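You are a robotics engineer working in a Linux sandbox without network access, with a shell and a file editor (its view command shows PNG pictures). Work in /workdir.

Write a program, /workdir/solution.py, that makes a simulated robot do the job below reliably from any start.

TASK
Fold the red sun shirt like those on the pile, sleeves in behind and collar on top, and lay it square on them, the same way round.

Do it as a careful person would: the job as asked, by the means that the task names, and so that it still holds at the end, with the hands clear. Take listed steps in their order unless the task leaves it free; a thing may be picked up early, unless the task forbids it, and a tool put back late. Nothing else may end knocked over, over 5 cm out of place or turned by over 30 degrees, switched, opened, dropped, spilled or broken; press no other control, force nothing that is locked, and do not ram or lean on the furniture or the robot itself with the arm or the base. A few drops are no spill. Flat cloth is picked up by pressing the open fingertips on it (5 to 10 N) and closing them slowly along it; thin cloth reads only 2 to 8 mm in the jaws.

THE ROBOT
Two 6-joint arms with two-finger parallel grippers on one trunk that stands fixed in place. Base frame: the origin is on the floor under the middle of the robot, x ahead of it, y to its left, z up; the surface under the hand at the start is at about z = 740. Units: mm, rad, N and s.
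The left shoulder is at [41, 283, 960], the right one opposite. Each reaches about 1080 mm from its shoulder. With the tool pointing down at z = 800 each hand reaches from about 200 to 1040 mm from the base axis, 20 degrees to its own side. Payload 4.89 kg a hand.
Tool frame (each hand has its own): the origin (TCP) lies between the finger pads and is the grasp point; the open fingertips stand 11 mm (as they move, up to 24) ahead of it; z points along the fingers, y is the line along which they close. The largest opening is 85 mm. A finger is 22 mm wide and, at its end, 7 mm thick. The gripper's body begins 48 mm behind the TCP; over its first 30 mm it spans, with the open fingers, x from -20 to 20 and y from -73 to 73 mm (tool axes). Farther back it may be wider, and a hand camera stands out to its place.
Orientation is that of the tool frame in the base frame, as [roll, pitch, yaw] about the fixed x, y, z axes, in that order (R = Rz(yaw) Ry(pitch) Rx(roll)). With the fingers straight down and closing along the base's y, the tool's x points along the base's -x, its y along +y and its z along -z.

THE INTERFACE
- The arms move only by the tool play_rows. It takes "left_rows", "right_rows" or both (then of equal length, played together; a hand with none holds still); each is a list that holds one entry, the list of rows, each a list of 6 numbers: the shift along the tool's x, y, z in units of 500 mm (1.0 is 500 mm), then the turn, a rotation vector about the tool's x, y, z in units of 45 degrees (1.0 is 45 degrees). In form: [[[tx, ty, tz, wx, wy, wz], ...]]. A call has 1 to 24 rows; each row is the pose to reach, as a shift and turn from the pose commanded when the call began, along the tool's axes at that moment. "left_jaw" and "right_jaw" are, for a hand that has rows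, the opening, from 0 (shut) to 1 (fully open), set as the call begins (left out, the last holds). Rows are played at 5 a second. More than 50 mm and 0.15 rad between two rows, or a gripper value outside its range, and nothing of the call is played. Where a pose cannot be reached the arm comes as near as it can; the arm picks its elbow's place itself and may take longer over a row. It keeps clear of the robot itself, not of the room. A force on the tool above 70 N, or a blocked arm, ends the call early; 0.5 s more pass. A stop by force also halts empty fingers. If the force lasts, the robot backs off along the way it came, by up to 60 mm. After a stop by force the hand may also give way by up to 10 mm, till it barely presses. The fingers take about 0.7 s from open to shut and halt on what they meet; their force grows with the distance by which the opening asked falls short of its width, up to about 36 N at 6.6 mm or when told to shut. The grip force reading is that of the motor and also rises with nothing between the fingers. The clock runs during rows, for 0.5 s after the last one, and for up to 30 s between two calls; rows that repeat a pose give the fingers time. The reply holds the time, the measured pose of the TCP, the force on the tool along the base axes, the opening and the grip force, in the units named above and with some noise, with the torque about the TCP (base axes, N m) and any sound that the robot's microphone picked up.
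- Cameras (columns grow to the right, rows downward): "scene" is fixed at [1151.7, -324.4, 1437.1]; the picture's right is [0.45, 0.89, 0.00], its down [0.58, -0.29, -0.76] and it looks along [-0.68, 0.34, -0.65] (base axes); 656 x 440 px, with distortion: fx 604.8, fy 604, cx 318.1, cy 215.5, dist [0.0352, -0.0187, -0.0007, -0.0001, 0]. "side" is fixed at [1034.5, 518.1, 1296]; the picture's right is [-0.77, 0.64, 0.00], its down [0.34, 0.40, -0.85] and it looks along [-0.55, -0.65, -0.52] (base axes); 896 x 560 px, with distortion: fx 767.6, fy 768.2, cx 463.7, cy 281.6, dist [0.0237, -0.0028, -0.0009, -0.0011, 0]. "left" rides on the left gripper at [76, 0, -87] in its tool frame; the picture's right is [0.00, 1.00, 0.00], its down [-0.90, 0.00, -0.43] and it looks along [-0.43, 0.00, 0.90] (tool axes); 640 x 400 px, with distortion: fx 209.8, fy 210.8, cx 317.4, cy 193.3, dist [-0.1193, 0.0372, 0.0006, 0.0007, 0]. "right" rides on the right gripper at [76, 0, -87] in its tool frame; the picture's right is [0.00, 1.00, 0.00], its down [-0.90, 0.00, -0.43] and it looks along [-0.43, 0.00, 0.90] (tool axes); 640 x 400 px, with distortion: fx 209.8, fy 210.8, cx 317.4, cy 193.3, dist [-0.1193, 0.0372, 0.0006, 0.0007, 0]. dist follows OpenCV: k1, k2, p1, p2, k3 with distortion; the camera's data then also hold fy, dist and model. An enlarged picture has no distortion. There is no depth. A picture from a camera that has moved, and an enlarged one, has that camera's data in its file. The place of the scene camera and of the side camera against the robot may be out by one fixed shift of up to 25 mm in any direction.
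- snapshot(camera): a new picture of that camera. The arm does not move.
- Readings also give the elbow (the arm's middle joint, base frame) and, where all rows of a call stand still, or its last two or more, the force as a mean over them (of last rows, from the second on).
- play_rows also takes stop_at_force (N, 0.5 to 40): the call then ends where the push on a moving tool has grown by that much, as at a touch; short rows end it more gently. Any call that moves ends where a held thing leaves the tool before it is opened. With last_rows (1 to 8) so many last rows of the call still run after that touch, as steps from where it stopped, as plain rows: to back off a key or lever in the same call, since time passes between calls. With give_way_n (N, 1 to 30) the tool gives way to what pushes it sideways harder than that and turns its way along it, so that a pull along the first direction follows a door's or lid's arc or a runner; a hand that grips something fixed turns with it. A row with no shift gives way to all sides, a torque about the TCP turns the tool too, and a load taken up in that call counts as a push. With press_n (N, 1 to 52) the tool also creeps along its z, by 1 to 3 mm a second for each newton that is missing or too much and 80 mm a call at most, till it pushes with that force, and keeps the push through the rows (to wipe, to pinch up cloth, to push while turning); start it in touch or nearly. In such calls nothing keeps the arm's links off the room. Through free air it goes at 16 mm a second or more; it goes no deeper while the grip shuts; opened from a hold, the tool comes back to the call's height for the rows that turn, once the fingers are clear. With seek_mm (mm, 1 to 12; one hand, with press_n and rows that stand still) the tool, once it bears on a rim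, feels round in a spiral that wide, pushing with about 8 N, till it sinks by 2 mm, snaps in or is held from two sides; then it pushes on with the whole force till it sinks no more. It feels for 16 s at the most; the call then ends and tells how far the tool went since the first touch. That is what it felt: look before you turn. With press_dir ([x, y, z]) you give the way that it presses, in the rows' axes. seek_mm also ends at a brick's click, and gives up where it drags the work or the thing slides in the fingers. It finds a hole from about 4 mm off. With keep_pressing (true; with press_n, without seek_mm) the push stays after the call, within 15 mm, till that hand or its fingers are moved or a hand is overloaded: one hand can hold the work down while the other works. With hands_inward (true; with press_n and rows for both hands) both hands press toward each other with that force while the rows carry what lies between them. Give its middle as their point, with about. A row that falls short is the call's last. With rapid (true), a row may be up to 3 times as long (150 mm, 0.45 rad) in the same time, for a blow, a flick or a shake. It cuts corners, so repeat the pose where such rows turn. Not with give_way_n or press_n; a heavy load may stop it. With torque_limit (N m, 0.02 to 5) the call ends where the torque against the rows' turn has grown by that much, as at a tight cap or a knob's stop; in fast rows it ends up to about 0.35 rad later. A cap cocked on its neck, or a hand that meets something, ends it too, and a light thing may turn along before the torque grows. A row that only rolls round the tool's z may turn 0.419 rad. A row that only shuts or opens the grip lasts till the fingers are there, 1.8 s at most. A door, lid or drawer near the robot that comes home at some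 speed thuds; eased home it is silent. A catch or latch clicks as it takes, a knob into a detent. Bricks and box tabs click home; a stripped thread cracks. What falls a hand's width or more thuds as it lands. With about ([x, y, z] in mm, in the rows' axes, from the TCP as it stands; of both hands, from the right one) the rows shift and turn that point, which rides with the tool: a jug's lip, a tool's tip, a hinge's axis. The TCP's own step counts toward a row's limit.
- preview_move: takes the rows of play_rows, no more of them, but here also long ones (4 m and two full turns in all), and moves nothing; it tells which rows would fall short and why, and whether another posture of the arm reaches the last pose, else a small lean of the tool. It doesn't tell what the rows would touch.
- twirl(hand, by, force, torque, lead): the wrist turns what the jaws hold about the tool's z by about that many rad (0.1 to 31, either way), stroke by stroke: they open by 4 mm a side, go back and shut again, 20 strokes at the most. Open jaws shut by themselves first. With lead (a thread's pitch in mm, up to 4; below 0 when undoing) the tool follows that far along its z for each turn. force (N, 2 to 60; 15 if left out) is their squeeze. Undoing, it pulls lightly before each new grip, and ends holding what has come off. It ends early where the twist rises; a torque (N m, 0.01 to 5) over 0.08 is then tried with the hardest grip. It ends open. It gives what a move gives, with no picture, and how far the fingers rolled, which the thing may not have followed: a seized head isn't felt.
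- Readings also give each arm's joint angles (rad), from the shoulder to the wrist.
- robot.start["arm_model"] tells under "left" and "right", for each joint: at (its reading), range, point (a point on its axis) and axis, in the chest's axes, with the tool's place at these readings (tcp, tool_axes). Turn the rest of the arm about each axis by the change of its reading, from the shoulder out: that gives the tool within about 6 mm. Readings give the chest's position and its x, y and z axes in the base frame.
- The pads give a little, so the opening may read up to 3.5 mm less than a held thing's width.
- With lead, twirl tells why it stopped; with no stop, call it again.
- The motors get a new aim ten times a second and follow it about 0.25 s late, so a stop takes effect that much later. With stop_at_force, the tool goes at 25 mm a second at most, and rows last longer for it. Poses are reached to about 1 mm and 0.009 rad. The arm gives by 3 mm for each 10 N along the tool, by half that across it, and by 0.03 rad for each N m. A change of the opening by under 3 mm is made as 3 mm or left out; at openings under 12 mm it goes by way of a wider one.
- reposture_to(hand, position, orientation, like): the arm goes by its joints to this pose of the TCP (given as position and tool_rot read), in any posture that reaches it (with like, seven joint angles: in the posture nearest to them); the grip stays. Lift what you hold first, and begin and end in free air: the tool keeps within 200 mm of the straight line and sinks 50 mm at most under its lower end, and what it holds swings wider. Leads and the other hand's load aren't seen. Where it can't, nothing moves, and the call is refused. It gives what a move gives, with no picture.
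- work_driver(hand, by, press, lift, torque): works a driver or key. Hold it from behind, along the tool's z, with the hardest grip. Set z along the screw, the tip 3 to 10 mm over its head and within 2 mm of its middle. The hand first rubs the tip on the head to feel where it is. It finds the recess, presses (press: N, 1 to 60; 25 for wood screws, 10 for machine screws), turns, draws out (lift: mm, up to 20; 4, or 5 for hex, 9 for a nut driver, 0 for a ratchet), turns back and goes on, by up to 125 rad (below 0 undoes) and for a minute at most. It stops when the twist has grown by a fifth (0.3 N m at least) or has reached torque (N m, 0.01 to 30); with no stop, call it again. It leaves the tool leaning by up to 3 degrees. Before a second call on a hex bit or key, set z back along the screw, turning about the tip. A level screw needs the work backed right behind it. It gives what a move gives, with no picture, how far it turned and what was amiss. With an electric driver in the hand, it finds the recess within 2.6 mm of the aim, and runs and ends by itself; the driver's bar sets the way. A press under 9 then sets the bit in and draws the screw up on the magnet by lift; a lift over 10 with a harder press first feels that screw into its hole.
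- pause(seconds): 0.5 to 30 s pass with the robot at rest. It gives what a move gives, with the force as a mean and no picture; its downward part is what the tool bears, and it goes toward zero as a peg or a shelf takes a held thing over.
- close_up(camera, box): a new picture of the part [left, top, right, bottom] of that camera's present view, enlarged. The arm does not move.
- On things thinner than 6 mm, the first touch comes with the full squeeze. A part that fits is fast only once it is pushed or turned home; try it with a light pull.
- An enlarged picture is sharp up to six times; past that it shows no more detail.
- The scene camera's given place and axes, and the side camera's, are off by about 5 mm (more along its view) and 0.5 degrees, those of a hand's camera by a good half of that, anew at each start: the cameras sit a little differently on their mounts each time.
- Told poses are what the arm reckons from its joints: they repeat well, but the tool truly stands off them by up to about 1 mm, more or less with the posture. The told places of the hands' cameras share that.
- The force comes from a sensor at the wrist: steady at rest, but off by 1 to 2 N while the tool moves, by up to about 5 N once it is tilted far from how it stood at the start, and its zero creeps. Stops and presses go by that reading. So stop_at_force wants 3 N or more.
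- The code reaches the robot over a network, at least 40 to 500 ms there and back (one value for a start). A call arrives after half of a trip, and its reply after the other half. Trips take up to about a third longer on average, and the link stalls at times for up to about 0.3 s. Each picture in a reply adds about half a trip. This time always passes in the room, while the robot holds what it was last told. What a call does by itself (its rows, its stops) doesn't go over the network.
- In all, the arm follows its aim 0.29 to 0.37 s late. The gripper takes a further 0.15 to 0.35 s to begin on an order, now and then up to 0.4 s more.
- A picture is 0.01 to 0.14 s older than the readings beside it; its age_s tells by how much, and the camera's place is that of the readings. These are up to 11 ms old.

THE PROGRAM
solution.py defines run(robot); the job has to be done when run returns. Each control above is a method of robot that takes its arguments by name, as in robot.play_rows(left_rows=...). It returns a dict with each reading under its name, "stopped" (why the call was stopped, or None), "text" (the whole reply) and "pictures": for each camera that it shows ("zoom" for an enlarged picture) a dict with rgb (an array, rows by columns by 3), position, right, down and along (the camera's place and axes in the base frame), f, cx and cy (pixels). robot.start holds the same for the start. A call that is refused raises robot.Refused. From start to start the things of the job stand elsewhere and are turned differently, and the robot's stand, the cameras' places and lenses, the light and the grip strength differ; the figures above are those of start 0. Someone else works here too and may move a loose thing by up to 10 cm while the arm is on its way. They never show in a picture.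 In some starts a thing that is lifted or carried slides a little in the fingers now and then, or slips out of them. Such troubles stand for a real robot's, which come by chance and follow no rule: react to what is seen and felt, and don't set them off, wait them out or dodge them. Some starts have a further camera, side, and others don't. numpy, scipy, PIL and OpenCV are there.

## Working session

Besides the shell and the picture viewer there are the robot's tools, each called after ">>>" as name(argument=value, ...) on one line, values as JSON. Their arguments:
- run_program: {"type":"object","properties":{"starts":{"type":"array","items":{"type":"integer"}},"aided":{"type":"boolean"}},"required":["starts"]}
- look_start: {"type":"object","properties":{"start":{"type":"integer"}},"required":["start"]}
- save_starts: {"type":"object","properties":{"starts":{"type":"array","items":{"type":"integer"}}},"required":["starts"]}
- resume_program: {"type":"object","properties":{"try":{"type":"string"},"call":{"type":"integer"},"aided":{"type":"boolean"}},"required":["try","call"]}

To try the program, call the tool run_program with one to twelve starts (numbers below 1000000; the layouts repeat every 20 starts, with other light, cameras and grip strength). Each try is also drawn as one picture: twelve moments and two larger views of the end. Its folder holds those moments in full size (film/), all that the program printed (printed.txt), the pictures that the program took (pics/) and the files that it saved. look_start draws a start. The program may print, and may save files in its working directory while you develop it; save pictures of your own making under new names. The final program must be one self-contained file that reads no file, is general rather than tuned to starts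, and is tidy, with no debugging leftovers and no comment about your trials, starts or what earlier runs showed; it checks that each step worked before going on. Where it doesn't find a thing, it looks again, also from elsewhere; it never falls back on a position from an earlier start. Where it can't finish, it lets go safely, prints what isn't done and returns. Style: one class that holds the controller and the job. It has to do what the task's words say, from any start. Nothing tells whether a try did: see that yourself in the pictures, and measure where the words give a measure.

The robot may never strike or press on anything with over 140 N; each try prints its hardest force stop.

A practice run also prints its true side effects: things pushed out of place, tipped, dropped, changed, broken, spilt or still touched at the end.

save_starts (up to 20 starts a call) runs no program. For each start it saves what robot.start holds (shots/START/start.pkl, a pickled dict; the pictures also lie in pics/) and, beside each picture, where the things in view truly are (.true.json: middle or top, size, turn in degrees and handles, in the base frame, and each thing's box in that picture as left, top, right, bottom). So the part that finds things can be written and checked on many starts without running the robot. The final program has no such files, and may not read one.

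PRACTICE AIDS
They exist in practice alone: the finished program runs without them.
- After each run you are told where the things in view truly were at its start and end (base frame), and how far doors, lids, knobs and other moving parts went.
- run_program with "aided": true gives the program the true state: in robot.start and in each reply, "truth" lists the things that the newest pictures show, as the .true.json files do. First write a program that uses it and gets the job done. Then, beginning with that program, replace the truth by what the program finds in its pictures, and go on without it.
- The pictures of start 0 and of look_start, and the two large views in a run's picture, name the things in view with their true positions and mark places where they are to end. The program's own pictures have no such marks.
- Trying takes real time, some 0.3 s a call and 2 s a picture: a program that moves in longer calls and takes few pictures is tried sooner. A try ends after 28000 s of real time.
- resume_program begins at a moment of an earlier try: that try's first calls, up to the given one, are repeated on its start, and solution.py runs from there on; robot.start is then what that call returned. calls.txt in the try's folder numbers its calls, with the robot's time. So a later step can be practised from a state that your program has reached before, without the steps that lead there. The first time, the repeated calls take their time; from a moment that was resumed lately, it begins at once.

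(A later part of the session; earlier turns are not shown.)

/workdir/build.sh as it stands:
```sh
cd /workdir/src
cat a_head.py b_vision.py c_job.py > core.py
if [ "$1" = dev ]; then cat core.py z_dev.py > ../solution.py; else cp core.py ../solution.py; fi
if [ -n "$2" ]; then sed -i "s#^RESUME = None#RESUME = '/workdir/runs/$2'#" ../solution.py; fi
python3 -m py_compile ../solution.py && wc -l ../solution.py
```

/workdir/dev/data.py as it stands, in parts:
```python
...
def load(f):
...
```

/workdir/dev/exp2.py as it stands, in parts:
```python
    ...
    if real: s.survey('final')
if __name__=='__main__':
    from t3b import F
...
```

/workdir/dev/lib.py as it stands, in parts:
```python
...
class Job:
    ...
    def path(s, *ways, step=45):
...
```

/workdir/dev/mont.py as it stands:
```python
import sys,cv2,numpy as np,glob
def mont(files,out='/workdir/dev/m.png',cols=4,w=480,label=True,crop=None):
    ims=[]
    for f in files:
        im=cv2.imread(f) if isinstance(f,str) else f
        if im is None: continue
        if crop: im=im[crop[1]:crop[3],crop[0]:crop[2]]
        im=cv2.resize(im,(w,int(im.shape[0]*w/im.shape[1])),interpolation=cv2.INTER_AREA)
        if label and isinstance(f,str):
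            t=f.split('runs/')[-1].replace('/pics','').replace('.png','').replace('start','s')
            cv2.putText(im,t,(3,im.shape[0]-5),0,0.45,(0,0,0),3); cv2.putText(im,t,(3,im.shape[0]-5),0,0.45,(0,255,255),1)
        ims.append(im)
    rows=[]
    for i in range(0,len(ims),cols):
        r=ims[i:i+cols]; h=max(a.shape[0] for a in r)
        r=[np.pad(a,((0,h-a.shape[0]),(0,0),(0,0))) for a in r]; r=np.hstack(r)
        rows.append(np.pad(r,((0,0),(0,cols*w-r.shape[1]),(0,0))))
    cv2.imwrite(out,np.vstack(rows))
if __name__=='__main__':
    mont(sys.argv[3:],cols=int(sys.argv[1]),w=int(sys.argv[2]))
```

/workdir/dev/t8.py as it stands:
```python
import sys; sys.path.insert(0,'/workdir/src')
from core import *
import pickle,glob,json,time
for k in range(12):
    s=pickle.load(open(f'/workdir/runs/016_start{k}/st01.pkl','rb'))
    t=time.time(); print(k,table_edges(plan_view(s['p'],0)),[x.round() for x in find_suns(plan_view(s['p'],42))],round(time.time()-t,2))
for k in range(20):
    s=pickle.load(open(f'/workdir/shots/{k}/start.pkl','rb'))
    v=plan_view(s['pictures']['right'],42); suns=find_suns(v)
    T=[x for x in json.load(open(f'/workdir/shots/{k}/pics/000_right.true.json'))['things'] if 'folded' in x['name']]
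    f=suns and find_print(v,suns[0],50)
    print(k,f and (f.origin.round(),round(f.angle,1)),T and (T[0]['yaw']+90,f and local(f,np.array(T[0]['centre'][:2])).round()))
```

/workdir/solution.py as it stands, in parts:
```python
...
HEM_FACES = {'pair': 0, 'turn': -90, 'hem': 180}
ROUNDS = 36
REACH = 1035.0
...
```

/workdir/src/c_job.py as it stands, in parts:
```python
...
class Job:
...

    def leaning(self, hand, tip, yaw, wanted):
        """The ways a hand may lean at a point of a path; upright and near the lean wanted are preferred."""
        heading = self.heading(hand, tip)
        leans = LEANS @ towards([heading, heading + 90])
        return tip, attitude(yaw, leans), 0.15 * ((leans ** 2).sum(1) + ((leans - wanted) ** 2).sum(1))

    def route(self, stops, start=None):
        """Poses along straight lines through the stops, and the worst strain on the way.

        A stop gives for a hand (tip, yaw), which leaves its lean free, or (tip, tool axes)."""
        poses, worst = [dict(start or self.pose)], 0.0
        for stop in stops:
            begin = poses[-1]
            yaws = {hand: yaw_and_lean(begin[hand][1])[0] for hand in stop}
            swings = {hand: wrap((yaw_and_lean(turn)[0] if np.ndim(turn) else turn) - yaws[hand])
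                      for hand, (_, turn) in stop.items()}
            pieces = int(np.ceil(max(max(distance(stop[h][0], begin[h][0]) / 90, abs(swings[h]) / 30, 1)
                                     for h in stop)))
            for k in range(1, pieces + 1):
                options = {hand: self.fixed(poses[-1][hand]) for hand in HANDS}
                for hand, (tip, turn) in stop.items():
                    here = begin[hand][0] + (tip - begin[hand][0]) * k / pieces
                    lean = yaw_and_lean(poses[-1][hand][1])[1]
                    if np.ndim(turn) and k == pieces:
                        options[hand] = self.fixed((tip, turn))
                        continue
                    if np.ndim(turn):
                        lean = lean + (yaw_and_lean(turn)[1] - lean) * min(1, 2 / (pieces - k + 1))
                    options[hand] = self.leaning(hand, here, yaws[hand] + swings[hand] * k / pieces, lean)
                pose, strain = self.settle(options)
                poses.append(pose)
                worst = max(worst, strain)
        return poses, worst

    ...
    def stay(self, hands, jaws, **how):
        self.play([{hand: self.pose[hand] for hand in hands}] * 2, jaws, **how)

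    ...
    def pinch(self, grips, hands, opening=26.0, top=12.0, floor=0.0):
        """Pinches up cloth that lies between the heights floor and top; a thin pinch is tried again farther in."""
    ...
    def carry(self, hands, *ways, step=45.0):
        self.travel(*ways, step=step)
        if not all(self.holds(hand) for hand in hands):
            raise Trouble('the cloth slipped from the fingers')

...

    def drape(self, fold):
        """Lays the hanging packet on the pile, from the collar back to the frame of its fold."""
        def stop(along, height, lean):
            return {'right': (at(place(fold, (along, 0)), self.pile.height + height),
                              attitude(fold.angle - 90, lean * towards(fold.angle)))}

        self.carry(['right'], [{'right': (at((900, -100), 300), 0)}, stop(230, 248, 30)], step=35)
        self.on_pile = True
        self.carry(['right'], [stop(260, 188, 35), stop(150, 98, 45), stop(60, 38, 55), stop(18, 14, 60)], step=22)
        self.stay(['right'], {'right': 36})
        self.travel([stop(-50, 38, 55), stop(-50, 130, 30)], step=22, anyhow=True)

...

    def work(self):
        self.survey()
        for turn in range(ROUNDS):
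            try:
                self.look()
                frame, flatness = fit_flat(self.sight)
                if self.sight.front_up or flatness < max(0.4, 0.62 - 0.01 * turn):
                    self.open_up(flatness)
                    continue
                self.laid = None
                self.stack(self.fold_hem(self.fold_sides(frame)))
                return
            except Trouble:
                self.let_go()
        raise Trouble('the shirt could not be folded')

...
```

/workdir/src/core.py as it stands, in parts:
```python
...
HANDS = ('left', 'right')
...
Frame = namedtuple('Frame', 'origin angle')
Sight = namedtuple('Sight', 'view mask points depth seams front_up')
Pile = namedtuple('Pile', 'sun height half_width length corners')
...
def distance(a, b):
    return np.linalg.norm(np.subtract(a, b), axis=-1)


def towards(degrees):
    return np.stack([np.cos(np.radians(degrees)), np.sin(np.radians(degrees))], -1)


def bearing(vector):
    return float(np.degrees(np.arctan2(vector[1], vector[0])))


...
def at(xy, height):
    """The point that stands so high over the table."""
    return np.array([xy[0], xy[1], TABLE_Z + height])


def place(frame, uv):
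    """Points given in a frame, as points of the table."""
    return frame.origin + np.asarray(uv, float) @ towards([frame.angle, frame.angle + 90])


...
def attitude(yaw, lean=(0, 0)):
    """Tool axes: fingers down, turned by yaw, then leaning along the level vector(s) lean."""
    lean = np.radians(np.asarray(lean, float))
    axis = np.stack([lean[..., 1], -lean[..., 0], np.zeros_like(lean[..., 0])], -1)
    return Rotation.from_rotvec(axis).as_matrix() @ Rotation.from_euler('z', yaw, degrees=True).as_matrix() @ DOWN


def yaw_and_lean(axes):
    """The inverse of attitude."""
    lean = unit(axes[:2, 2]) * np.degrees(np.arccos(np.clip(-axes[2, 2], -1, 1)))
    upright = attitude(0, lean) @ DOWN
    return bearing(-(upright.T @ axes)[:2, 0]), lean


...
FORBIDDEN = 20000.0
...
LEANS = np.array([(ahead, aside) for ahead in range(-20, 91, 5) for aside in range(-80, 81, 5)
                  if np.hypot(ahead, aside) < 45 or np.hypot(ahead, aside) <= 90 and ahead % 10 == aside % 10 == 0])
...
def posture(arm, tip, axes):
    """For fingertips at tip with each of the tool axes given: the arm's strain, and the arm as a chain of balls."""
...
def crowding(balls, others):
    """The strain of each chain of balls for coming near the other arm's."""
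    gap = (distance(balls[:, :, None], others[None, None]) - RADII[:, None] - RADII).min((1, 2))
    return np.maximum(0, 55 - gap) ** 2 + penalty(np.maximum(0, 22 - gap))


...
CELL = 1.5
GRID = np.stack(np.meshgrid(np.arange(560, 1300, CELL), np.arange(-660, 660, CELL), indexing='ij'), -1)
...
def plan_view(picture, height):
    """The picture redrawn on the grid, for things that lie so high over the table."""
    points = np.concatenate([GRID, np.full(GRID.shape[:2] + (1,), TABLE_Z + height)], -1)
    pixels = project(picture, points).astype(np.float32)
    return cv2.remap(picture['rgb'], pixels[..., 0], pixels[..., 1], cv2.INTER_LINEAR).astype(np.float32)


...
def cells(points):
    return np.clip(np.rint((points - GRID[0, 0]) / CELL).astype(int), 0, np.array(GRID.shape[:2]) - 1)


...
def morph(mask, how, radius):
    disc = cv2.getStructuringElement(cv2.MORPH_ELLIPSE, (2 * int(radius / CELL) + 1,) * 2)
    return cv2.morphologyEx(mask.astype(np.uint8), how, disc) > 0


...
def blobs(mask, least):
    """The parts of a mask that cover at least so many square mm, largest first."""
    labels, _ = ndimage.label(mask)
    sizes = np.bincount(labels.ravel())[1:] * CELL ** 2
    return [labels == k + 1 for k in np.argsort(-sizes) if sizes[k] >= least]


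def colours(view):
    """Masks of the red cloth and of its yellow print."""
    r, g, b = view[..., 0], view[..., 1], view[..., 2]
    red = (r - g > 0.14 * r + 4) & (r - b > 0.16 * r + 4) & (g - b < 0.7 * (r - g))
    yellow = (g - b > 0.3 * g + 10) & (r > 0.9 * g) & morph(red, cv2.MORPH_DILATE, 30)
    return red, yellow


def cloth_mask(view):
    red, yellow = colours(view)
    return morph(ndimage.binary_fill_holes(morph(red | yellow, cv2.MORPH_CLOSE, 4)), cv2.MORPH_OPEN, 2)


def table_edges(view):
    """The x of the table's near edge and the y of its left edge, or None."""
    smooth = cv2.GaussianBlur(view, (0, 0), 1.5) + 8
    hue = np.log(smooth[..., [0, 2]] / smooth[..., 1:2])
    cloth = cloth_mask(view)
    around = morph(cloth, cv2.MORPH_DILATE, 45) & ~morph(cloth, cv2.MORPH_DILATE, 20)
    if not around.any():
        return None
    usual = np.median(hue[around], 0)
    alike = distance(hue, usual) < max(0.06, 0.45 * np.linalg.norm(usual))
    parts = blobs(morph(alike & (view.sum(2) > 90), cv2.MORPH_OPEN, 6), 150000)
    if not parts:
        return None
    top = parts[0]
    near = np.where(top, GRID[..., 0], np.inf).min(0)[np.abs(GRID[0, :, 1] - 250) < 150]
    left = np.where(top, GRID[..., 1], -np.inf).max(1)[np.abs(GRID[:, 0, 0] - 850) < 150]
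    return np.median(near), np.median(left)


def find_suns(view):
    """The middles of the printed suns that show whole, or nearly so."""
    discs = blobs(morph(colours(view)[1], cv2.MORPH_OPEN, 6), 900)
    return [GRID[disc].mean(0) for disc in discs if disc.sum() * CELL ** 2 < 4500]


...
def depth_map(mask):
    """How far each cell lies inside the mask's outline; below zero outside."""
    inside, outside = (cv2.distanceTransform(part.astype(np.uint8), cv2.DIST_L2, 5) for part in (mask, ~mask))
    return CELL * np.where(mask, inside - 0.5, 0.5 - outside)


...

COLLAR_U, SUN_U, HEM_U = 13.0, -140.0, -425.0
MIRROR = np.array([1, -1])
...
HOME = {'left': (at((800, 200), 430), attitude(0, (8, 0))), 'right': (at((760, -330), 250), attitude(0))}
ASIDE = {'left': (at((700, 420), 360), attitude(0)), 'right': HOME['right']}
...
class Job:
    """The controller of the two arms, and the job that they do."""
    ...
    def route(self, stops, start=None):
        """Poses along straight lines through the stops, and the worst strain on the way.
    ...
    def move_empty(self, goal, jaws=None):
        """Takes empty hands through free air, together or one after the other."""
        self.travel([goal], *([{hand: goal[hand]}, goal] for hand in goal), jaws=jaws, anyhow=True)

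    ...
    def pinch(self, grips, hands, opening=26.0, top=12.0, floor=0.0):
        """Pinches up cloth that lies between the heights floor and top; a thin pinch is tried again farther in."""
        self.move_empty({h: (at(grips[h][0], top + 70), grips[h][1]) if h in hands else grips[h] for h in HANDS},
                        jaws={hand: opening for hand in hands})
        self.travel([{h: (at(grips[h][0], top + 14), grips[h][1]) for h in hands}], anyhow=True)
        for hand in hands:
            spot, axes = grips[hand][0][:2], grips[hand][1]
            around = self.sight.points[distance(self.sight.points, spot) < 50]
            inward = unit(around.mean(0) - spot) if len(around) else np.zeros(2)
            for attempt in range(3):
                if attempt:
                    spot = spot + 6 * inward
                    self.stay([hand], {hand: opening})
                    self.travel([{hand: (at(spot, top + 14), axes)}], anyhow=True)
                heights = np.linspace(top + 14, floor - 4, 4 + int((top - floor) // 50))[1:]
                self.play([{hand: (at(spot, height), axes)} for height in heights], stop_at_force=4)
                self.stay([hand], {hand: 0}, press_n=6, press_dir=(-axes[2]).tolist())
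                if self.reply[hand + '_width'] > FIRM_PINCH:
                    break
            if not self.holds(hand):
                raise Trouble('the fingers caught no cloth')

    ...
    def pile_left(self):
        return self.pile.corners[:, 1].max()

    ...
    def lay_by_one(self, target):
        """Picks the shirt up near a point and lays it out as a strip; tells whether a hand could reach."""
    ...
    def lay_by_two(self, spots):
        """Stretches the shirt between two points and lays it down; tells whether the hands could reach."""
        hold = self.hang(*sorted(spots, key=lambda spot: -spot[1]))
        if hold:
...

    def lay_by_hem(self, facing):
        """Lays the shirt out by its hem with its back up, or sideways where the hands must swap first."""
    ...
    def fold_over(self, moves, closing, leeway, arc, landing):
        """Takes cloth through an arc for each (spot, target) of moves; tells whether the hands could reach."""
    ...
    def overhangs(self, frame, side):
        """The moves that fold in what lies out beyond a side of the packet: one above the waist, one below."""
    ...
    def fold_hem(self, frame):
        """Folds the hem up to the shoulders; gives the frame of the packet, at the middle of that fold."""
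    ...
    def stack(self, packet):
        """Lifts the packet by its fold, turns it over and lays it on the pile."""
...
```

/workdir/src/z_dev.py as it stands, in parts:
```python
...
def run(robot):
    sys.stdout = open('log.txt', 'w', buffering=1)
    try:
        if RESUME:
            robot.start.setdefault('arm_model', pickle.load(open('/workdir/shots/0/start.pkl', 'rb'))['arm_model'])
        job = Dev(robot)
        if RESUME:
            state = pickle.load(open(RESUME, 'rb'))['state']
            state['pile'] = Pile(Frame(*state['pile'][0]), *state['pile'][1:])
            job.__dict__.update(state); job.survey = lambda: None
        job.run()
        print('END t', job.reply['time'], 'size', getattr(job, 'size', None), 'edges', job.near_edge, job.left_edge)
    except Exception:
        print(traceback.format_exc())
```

View /workdir/dev/m.png

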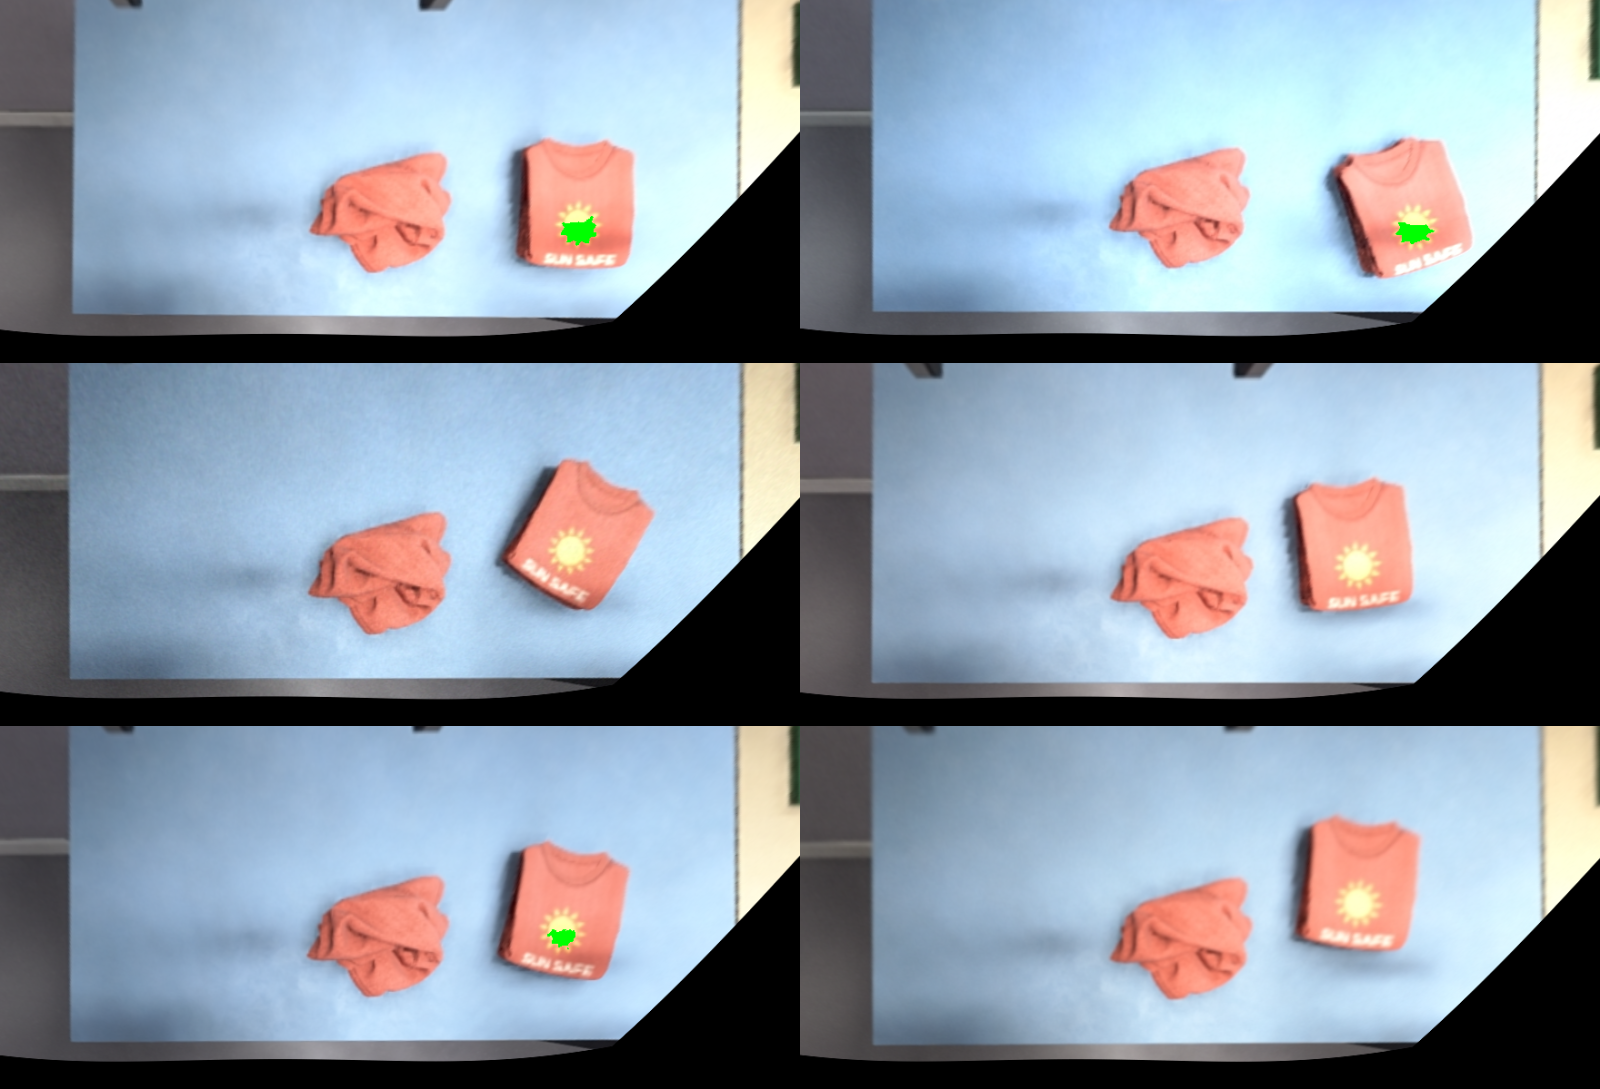

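```bash
cd /workdir/src; python3 - <<'EOF'
import re
s=open('b_vision.py').read()
s=s.replace("yellow = (g - b > 0.3 * g + 10) & (r > 0.9 * g) & morph(red, cv2.MORPH_DILATE, 30)","yellow = (g - b > 0.1 * g + 6) & (g > 0.74 * r) & (r > 0.9 * g) & morph(red, cv2.MORPH_CLOSE, 40)")
a=s.index('def table_edges'); b=s.index('def find_suns')
s=s[:a]+'''def table_edges(view):
    """The x of the table's near edge and the y of its left edge, by the step in colour there; or None."""
    x, y = GRID[:, 0, 0], GRID[0, :, 1]
    bare = np.where(((view.sum(2) > 0) & ~cloth_mask(view))[..., None], view, np.nan)
    edges = []
    for places, band in ((x[x < 760], bare[x < 760][:, np.abs(y - 250) < 150]),
                         (y[y > 400], bare[np.abs(x - 850) < 150][:, y > 400].swapaxes(0, 1))):
        steps = np.median(np.nan_to_num(distance(band[8:], band[:-8])), 1)
        if steps.max() < 40:
            return None
        edges.append(np.median(places[4:-4][steps > 0.8 * steps.max()]))
    return edges


'''+s[b:]
s=s.replace("COLLAR_U, SUN_U, HEM_U = 13.0, -140.0, -425.0","COLLAR_U, SUN_U, HEM_U = 13.0, -143.0, -425.0")
open('b_vision.py','w').write(s)
EOF
bash ../build.sh dev; python3 /workdir/dev/t8.py | head -24
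cat > /workdir/dev/t10.py <<'EOF'
import sys; sys.path.insert(0,'/workdir/src')
from core import *
import pickle,glob,json,time
from mont import mont
ims=[]
for f in sorted(glob.glob('/workdir/runs/01[67]*/st*.pkl')):
    if f.endswith('st01.pkl') and 'start0' not in f: continue
    s=pickle.load(open(f,'rb'))
    view=plan_view(s['z'],6); m=blobs(cloth_mask(view),6000)[0]; d=depth_map(m)
    a=(colours(view)[1]&(d>3)).sum()*CELL**2
    print(f[14:].replace('_start','s').replace('/st','-')[2:-4],int(a),end='; ')
EOF
python3 /workdir/dev/t10.py
```

```text
1102 ../solution.py
0 [np.float64(627.5), np.float64(571.5)] [array([ 793., -354.])] 0.16
1 [np.float64(632.0), np.float64(567.75)] [array([ 794., -294.])] 0.13
2 [np.float64(630.5), np.float64(574.5)] [array([ 851., -282.])] 0.13
3 [np.float64(623.75), np.float64(570.0)] [array([ 827., -261.])] 0.13
4 [np.float64(605.0), np.float64(569.25)] [array([ 790., -355.])] 0.13
5 [np.float64(632.0), np.float64(573.75)] [array([ 824., -268.])] 0.13
6 [np.float64(632.0), np.float64(570.75)] [array([ 825., -296.])] 0.13
7 [np.float64(629.0), np.float64(572.25)] [array([ 789., -322.])] 0.13
8 [np.float64(627.5), np.float64(578.25)] [array([ 776., -265.])] 0.12
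9 [np.float64(631.25), np.float64(577.5)] [array([ 805., -246.])] 0.13
10 [np.float64(626.75), np.float64(568.5)] [array([ 866., -262.])] 0.13
11 [np.float64(622.25), np.float64(577.5)] [array([ 810., -318.])] 0.13
0 (array([ 789., -361.]), 19.5) (18.0, array([43., -7.]))
1 (array([ 790., -305.]), -0.7) (-2.0, array([41.,  0.]))
2 (array([ 832., -286.]), -30.8) []
3 (array([ 830., -267.]), 5.5) (6.0, array([41.,  2.]))
4 (array([ 770., -365.]), 19.3) (18.0, array([46., -7.]))
5 (array([ 809., -283.]), -11.5) (-12.0, array([48.,  4.]))
6 (array([ 813., -303.]), 7.7) (7.0, array([46., -3.]))
7 (array([ 785., -324.]), -11.5) (-12.0, array([39., -3.]))
8 (array([ 772., -273.]), 28.0) (27.0, array([42., -2.]))
9 (array([ 792., -262.]), 15.7) (15.0, array([51., -4.]))
10 (array([ 865., -266.]), -7.3) (-7.0, array([43.,  1.]))
11 (array([ 804., -325.]), 26.8) (26.0, array([44., -6.]))
6s0-01 0; 6s0-02 443; 6s0-03 0; 6s0-04 2112; 6s0-05 0; 6s0-06 2238; 6s0-07 0; 6s1-02 1345; 6s1-03 0; 6s1-04 0; 6s1-05 1068; 6s1-06 0; 6s1-07 0; 6s1-08 0; 6s10-02 0; 6s10-03 0; 6s10-04 0; 6s10-05 0; 6s10-06 915; 6s10-07 0; 6s10-08 1458; 6s11-02 0; 6s11-03 0; 6s11-04 1149; 6s11-05 0; 6s11-06 2598; 6s11-07 54; 6s11-08 2391; 6s2-02 0; 6s2-03 1581; 6s2-04 2; 6s2-05 0; 6s3-02 0; 6s3-03 0; 6s3-04 0; 6s3-05 4; 6s3-06 56; 6s4-02 0; 6s4-03 195; 6s4-04 1176; 6s4-05 0; 6s4-06 1991; 6s4-07 0; 6s4-08 400; 6s5-02 0; 6s5-03 0; 6s5-04 1716; 6s5-05 0; 6s5-06 506; 6s5-07 135; 6s5-08 49; 6s6-02 0; 6s6-03 0; 6s6-04 0; 6s6-05 29; 6s6-06 783; 6s6-07 326; 6s7-02 0; 6s7-03 0; 6s7-04 0; 6s7-05 0; 6s7-06 0; 6s7-07 1401; 6s7-08 0; 6s9-02 0; 6s9-03 0; 6s9-04 915; 6s9-05 0; 6s9-06 873; 6s9-07 2259; 7s0-03 0; 7s0-06 0; 
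```

```bash
cd /workdir/src; sed -i 's/bare = np.where(((view.sum(2) > 0) & ~cloth_mask(view))\[..., None\], view, np.nan)/bare = np.where((morph(view.sum(2) > 0, cv2.MORPH_ERODE, 6) \& ~cloth_mask(view))[..., None], view, np.nan)/' b_vision.py; bash ../build.sh dev;  python3 /workdir/dev/t8.py | sed -n 5p
cat > /workdir/dev/dry.py <<'EOF'
import sys; sys.path.insert(0,'/workdir/src')
from core import *
import pickle,json,time
def poly(frame,pts):
    m=np.zeros(GRID.shape[:2],np.uint8); cv2.fillPoly(m,[cells(place(frame,pts))[:,::-1].astype(np.int32)],1); return m>0
def shirt(frame,l=True,r=True,hem=-425):
    half=lambda out:[(13,53),(3,64),(-31,135),(-115,248),(-185,193),(-165,158),(hem,158)] if out else [(13,53),(3,64),(-11,94),(hem,94)]
    return poly(frame,[(0,0)]+half(l)+[(u,-v) for u,v in half(r)[::-1]])
class F(Job):
    def __init__(s,k):
        class R: start=pickle.load(open('/workdir/shots/0/start.pkl','rb'))
        Job.__init__(s,R); s.near_edge,s.left_edge=627,575; s.worst=0; s.rows=0; s.pose=dict(HOME)
        import glob
        T=[x for f in glob.glob(f'/workdir/shots/{k}/pics/*.true.json') for x in json.load(open(f))['things'] if 'folded' in x['name'] and x['centre'][2]>765]
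        if not T: T=[dict(centre={2:[870,-308],13:[908,-232],17:[908,-263]}[k],yaw={2:-31,13:17,17:-16}[k]-90)]
        c=Frame(np.array(T[0]['centre'][:2],float),T[0]['yaw']+90); sun=Frame(place(c,(-42,0)),c.angle)
        s.pile=Pile(sun,42,94.5,229,place(c,[(a,b) for a in(-114,114) for b in (-94,94)])); s.reply=dict(s.reply); s.log=[]
    def play(s,rows,jaws=None,**how):
        if how.get('stop_at_force')==3: rows=[r for r in rows if distance(r['left'][0],r['right'][0])<s.taut] or [s.pose]
        for h in rows[-1]: s.pose[h]=rows[-1][h]; s.reply[h+'_width']=3
        s.rows+=len(rows); s.log.append(rows); return True
    def travel(s,*ways,anyhow=False,**k):
        w=[s.route(x)[1] for x in ways[:1]]
        if w[0]>=FORBIDDEN:
            w=[s.route(x)[1]<FORBIDDEN for x in ways]; print('  alt',sys._getframe(2).f_code.co_name,w.index(True) if any(w) else 'NONE',end='')
        Job.travel(s,*ways,anyhow=True,**k)
    def see(s,m): s.move_empty(HOME); s.sight=Sight(None,m,GRID[m],None,None,s.front)
    def view_stack(s,near):
        for side in (-55,55): s.move_empty({'right':(at(near+[45,side],270),0)})
if __name__=='__main__':
  for k in map(int,sys.argv[1:]):
    j=F(k); t=time.time(); print(k,'left',round(j.pile_left()),end=' '); j.front=False
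    j.view_stack(j.pile.sun.origin)
    j.see(poly(Frame(np.array([822,9]),0),[(-100,-90),(-100,90),(100,90),(100,-90)])); print(j.lay_by_one(np.array([900,-70])),end='')
    j.see(poly(Frame(np.array([830,210]),0),[(-80,-260),(-80,260),(80,260),(80,-260)])); j.taut=480; print(j.lay_by_two([np.array([830,460]),np.array([850,-40])]),end='')
    lane=(j.held[0][1]+j.held[1][1])/2
    j.see(shirt(Frame(np.array([650,lane]),180),hem=-350)); j.taut=300; print(j.lay_by_hem(0),j.laid,end='')
    j.see(shirt(Frame(np.array([850,j.held[0][1]+400]),90))); print(j.lay_by_hem(-90),j.laid,end='')
    a=bearing(j.held[0]-j.held[1])-90; fr=Frame((j.held[0]+j.held[1])/2+410*towards(a),a); print(np.round(j.held).tolist(),end='')
    for side,m in((-1,shirt(fr)),(1,shirt(fr,r=False))):
        j.see(m); print(j.fold_over(j.overhangs(fr,side),fr.angle+90,10,.8,13),end='')
    j.see(shirt(fr,False,False)); j.look=lambda h:j.see(shirt(fr,False,False,-216))
    j.stack(j.fold_hem(fr)); j.move_empty(ASIDE); print(' rows',j.rows,'cpu %.0f'%(time.time()-t))
EOF
cd /workdir/dev; python3 dry.py 0 1 2 8 9 13 & python3 dry.py 12 14 16 17 19 10; wait
```

```text
1102 ../solution.py
4 [np.float64(638.75), np.float64(569.25)] [array([ 790., -355.])] 0.12
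12 left -128 TrueTrueTrue turnTrue hem[[655.0, 296.0], [638.0, 28.0]]TrueTrue  alt stack NONE rows 659 cpu 4
14 left -130 TrueTrueTrue turnTrue hem[[654.0, 292.0], [638.0, 24.0]]TrueTrue  alt pinch NONE  alt stack NONE  alt drape NONE rows 648 cpu 4
16 left -179 TrueTrueTrue turnTrue hem[[640.0, 229.0], [640.0, -39.0]]TrueTrue  alt drape NONE rows 660 cpu 4
17 left -141 TrueTrueTrue turnTrue hem[[650.0, 275.0], [639.0, 6.0]]TrueTrue  alt drape NONE rows 661 cpu 4
19 left -108 TrueTrueTrue turn  alt lay_toward_robot 1True hem[[661.0, 327.0], [637.0, 60.0]]TrueTrue  alt pinch NONE  alt stack NONE  alt stack NONE rows 669 cpu 4
10 left -164 TrueTrueTrue turnTrue hem[[642.0, 239.0], [640.0, -30.0]]TrueTrue  alt drape NONE rows 663 cpu 4
0 left -228 TrueTrueTrue turnTrue hem[[640.0, 229.0], [640.0, -39.0]]TrueTrue rows 642 cpu 4
1 left -207 TrueTrueTrue turnTrue hem[[640.0, 229.0], [640.0, -39.0]]TrueTrue  alt drape NONE rows 648 cpu 4
2 left -169 TrueTrueTrue turnTrue hem[[640.0, 231.0], [640.0, -37.0]]TrueTrue rows 665 cpu 4
8 left -119 TrueTrueTrue turn  alt lay_toward_robot 1True hem[[657.0, 309.0], [638.0, 41.0]]TrueTrue  alt stack NONE rows 643 cpu 4
9 left -132 TrueTrueTrue turnTrue hem[[653.0, 290.0], [638.0, 21.0]]TrueTrue  alt stack NONE  alt drape NONE rows 650 cpu 4
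13 left -109 TrueTrueTrue turn  alt lay_toward_robot 1True hem[[661.0, 326.0], [637.0, 58.0]]TrueTrue  alt pinch NONE  alt stack NONE  alt stack NONE  alt drape NONE rows 653 cpu 4
```

```bash
cd /workdir/dev; cat > t11.py <<'EOF'
from dry import *
class G(F):
    def travel(s,*ways,anyhow=False,**k):
        poses,w=s.route(ways[0])
        if w>=FORBIDDEN:
            for p in poses[1:]:
                c={h:posture(s.arms[h],p[h][0],p[h][1][None]) for h in HANDS}
                y,l=yaw_and_lean(p['right'][1])
                print('   ',sys._getframe(2).f_code.co_name,(p['right'][0]-[0,0,740]).round(),round(y),l.round(),c['right'][0].round(),crowding(c['right'][1],c['left'][1][0]).round())
        Job.travel(s,*ways,anyhow=True,**k)
for k,y in ((19,170),(16,100),(1,100)):
    j=G(k); print(k); j.front=False; j.see(shirt(Frame(np.array([1046,y]),-5),False,False,-216)); j.stack(Frame(np.array([830,y+15.]),-5))
EOF
python3 t11.py
```

```text
19
    pinch [ 772. -257.  228.] 12 [5. 1.] [0.] [0.]
    pinch [ 784. -183.  206.] 24 [5. 2.] [0.] [0.]
    pinch [ 796. -110.  184.] 36 [5. 2.] [0.] [0.]
    pinch [808. -36. 161.] 49 [ 7. -2.] [0.] [0.]
    pinch [820.  37. 139.] 61 [ 7. -2.] [0.] [0.]
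    pinch [832. 110. 117.] 73 [15.  4.] [0.] [0.]
    pinch [844. 184.  95.] 85 [20. -2.] [29004.] [0.]
    stack [844. 184.  39.] 85 [20. -2.] [26351.] [0.]
    stack [857. 183.  43.] 85 [23. 11.] [0.] [0.]
    stack [870. 182.  90.] 85 [20. -2.] [39474.] [0.]
    stack [900. 179. 145.] 85 [31. 16.] [25.] [0.]
    stack [930. 176. 200.] 85 [41. 28.] [0.] [0.]
    stack [920. 177. 250.] 85 [41. 29.] [0.] [0.]
    stack [910. 178. 300.] 85 [41. 29.] [0.] [0.]
16
    drape [1065. -344.  230.] -107 [ 33. -10.] [30.] [0.]
    drape [1012. -328.  185.] -107 [21. -8.] [0.] [0.]
    drape [ 959. -312.  140.] -107 [ 43. -13.] [0.] [0.]
    drape [ 916. -299.  110.] -107 [26. -6.] [0.] [0.]
    drape [ 873. -286.   80.] -107 [ 53. -16.] [0.] [0.]
    drape [ 833. -274.   56.] -107 [ 57. -18.] [21419.] [0.]
1
    drape [ 976. -310.  230.] -92 [35. -1.] [0.] [0.]
    drape [ 921. -308.  185.] -92 [20. -2.] [0.] [0.]
    drape [ 866. -306.  140.] -92 [45. -2.] [0.] [0.]
    drape [ 821. -305.  110.] -92 [25. -1.] [0.] [0.]
    drape [ 776. -303.   80.] -92 [55. -2.] [0.] [0.]
    drape [ 734. -302.   56.] -92 [60. -2.] [22552.] [0.]
```

```bash
cd /workdir/src; python3 - <<'EOF'
s=open('c_job.py').read()
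a=s.index('    def leaning('); b=s.index('    def route(')
s=s[:a]+'''    def leaning(self, hand, tip, yaw, wanted):
        """The ways a hand may lean at a point of a path, the cheaper the nearer to the lean wanted."""
        heading = self.heading(hand, tip)
        leans = np.concatenate([[wanted], LEANS @ towards([heading, heading + 90])])
        return tip, attitude(yaw, leans), 0.3 * distance(leans, wanted) ** 2

'''+s[b:]
s=s.replace('''                    if np.ndim(turn):
                        lean = lean + (yaw_and_lean(turn)[1] - lean) * min(1, 2 / (pieces - k + 1))
                    options[hand] = self.leaning(hand, here, yaws[hand] + swings[hand] * k / pieces, lean)
''','''                    lean = lean + (yaw_and_lean(turn)[1] - lean) / (pieces - k + 1) if np.ndim(turn) else lean / 2
                    options[hand] = self.leaning(hand, here, yaws[hand] + swings[hand] * k / pieces, lean)
''')
a=s.index('    def drape('); b=s.index('    def work(')
s=s[:a]+'''    def drape(self, fold, tilt):
        """Lays the hanging packet on the pile, from the collar back to the frame of its fold."""
        def stop(along, height, lean):
            yaw = fold.angle - 90
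            return {'right': (at(place(fold, (along, 0)), self.pile.height + height),
                              attitude(yaw, lean * towards(fold.angle) + tilt * towards(yaw)))}

        self.carry(['right'], [{'right': (at((900, -100), 300), 0)}, stop(230, 248, 30)], step=35)
        self.on_pile = True
        self.carry(['right'], *([stop(260, 188, 35), stop(150, 98, 40), stop(60, 38, lean - 5), stop(18, 14, lean)]
                                for lean in (60, 55, 50, 45)), step=22)
        self.stay(['right'], {'right': 36})
        self.travel([stop(-50, 38, 50), stop(-50, 130, 30)], step=22, anyhow=True)

    def stack(self, packet):
        """Lifts the packet by its fold, turns it over and lays it on the pile."""
        yaw, spot = packet.angle + 90, place(packet, (14, 0))
        tilts = np.arange(0, 31, 5)
        ways = attitude(yaw, 20 * towards(packet.angle) + tilts[:, None] * towards(yaw))
        best = np.argmin(0.2 * tilts ** 2 + sum(posture(self.arms['right'], at(spot, h), ways)[0] for h in (4, 40)))
        self.pinch({'left': ASIDE['left'], 'right': (at(spot, 4), ways[best])}, ['right'], 42, 25)
        self.carry(['right'], [{'right': (at(place(packet, (along, 0)), height), yaw)}
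                               for along, height in ((40, 90), (100, 200), (80, 300))], step=30)
        sun = self.pile.sun
        self.drape(Frame(place(sun, (COLLAR_U - SUN_U - self.pile.length, 0)), sun.angle), tilts[best])
        self.result = self.view_stack(sun.origin)

'''+s[b:]
open('c_job.py','w').write(s)
EOF
bash ../build.sh dev; cd /workdir/dev; python3 t11.py; python3 dry.py 0 1 2 8 9 13 > /tmp/a.txt & python3 dry.py 12 14 16 17 19 10; wait; cat /tmp/a.txt
```

```text
1105 ../solution.py
19
16
    drape [1065. -344.  230.] -107 [ 33. -10.] [30.] [0.]
    drape [1012. -328.  185.] -107 [ 36. -11.] [0.] [0.]
    drape [ 959. -312.  140.] -107 [ 38. -12.] [0.] [0.]
    drape [ 916. -299.  110.] -107 [ 45. -14.] [0.] [0.]
    drape [ 873. -286.   80.] -107 [ 53. -16.] [0.] [0.]
    drape [ 833. -274.   56.] -107 [ 57. -18.] [21419.] [0.]
1
    drape [ 976. -310.  230.] -92 [35. -1.] [0.] [0.]
    drape [ 921. -308.  185.] -92 [37. -1.] [0.] [0.]
    drape [ 866. -306.  140.] -92 [40. -1.] [0.] [0.]
    drape [ 821. -305.  110.] -92 [47. -2.] [0.] [0.]
    drape [ 776. -303.   80.] -92 [55. -2.] [0.] [0.]
    drape [ 734. -302.   56.] -92 [60. -2.] [22552.] [0.]
12 left -128 TrueTrueTrue turnTrue hem[[655.0, 296.0], [638.0, 28.0]]TrueTrue rows 646 cpu 3
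14 left -130 TrueTrueTrue turnTrue hem[[654.0, 292.0], [638.0, 24.0]]TrueTrue  alt drape 1 rows 636 cpu 3
16 left -179 TrueTrueTrue turnTrue hem[[640.0, 229.0], [640.0, -39.0]]TrueTrue  alt drape 1 rows 647 cpu 3
17 left -141 TrueTrueTrue turnTrue hem[[650.0, 275.0], [639.0, 6.0]]TrueTrue  alt drape 1 rows 648 cpu 3
19 left -108 TrueTrueTrue turn  alt lay_toward_robot 1True hem[[661.0, 327.0], [637.0, 60.0]]TrueTrue  alt drape NONE rows 657 cpu 3
10 left -164 TrueTrueTrue turnTrue hem[[642.0, 239.0], [640.0, -30.0]]TrueTrue  alt drape 1 rows 642 cpu 3
0 left -228 TrueTrueTrue turnTrue hem[[640.0, 229.0], [640.0, -39.0]]TrueTrue rows 631 cpu 3
1 left -207 TrueTrueTrue turnTrue hem[[640.0, 229.0], [640.0, -39.0]]TrueTrue  alt drape 1 rows 635 cpu 3
2 left -169 TrueTrueTrue turnTrue hem[[640.0, 231.0], [640.0, -37.0]]TrueTrue rows 646 cpu 3
8 left -119 TrueTrueTrue turn  alt lay_toward_robot 1True hem[[657.0, 309.0], [638.0, 41.0]]TrueTrue  alt drape 1 rows 628 cpu 3
9 left -132 TrueTrueTrue turnTrue hem[[653.0, 290.0], [638.0, 21.0]]TrueTrue  alt drape 1 rows 638 cpu 3
13 left -109 TrueTrueTrue turn  alt lay_toward_robot 1True hem[[661.0, 326.0], [637.0, 58.0]]TrueTrue  alt drape 1 rows 642 cpu 3
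```

```bash
cd /workdir/dev; sed -i 's/for k,y in ((19,170),(16,100),(1,100)):/for k,y in ((19,200),):/' t11.py; python3 t11.py
```

```text
19
    drape [907. 131. 300.] 64 [34. 22.] [0.] [0.]
    drape [905.  54. 300.] 43 [26. 15.] [0.] [0.]
    drape [902. -23. 300.] 21 [23. 11.] [0.] [0.]
    drape [ 900. -100.  300.] 0 [14.  5.] [0.] [0.]
    drape [ 918. -142.  298.] -24 [16. -0.] [1.] [0.]
    drape [ 936. -184.  296.] -49 [22. -4.] [0.] [0.]
    drape [ 954. -225.  294.] -73 [ 24. -15.] [0.] [0.]
    drape [ 972. -267.  292.] -98 [ 24. -21.] [0.] [0.]
    drape [ 991. -309.  290.] -122 [ 15. -33.] [36434.] [0.]
    drape [1016. -325.  230.] -122 [ 19. -36.] [28480.] [0.]
    drape [ 969. -296.  185.] -122 [ 21. -37.] [0.] [0.]
    drape [ 923. -267.  140.] -122 [ 23. -38.] [0.] [0.]
    drape [ 885. -243.  110.] -122 [ 30. -42.] [0.] [0.]
    drape [ 846. -219.   80.] -122 [ 36. -46.] [0.] [0.]
    drape [ 811. -197.   56.] -122 [ 40. -49.] [15877.] [0.]
```

```bash
cd /workdir/src; python3 - <<'EOF'
s=open('c_job.py').read()
a=s.index('    def drape('); b=s.index('    def stack(')
s=s[:a]+'''    def drape(self, fold, tilt):
        """Lays the hanging packet on the pile, from the collar back to the frame of its fold."""
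        def stop(along, height, lean, aside):
            yaw = fold.angle - 90
            return {'right': (at(place(fold, (along, 0)), self.pile.height + height),
                              attitude(yaw, lean * towards(fold.angle) + aside * towards(yaw)))}

        ways = [[{'right': (at((900, -100), 300), 0)}, stop(230, 248, high, aside), stop(260, 188, high, aside),
                 stop(150, 98, 45, aside), stop(60, 38, low, aside), stop(18, 14, low, aside)]
                for aside in (tilt, 0) for high in (35, 50) for low in (55, 45)]
        stops = next((way for way in ways if self.route(way)[1] < FORBIDDEN), ways[-1])
        self.carry(['right'], stops[:2], step=35)
        self.on_pile = True
        self.carry(['right'], stops[2:], step=22)
        self.stay(['right'], {'right': 36})
        self.travel([stop(-50, 38, 45, 0), stop(-50, 130, 30, 0)], step=22, anyhow=True)

'''+s[b:]
open('c_job.py','w').write(s)
EOF
bash ../build.sh dev; cd /workdir/dev; python3 dry.py 0 1 2 8 9 13 > /tmp/a.txt & python3 dry.py 12 14 16 17 19 10; wait; cat /tmp/a.txt
```

```text
1108 ../solution.py
12 left -128 TrueTrueTrue turnTrue hem[[655.0, 296.0], [638.0, 28.0]]TrueTrue rows 646 cpu 3
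14 left -130 TrueTrueTrue turnTrue hem[[654.0, 292.0], [638.0, 24.0]]TrueTrue rows 636 cpu 3
16 left -179 TrueTrueTrue turnTrue hem[[640.0, 229.0], [640.0, -39.0]]TrueTrue rows 647 cpu 3
17 left -141 TrueTrueTrue turnTrue hem[[650.0, 275.0], [639.0, 6.0]]TrueTrue rows 648 cpu 3
19 left -108 TrueTrueTrue turn  alt lay_toward_robot 1True hem[[661.0, 327.0], [637.0, 60.0]]TrueTrue rows 657 cpu 4
10 left -164 TrueTrueTrue turnTrue hem[[642.0, 239.0], [640.0, -30.0]]TrueTrue rows 642 cpu 3
0 left -228 TrueTrueTrue turnTrue hem[[640.0, 229.0], [640.0, -39.0]]TrueTrue rows 631 cpu 3
1 left -207 TrueTrueTrue turnTrue hem[[640.0, 229.0], [640.0, -39.0]]TrueTrue rows 635 cpu 3
2 left -169 TrueTrueTrue turnTrue hem[[640.0, 231.0], [640.0, -37.0]]TrueTrue rows 651 cpu 3
8 left -119 TrueTrueTrue turn  alt lay_toward_robot 1True hem[[657.0, 309.0], [638.0, 41.0]]TrueTrue rows 628 cpu 3
9 left -132 TrueTrueTrue turnTrue hem[[653.0, 290.0], [638.0, 21.0]]TrueTrue rows 638 cpu 3
13 left -109 TrueTrueTrue turn  alt lay_toward_robot 1True hem[[661.0, 326.0], [637.0, 58.0]]TrueTrue rows 642 cpu 4
```

```bash
cd /workdir; sed -i 's/^ROUNDS = 36/ROUNDS = 10/' solution.py
```

```text
(no output)
```

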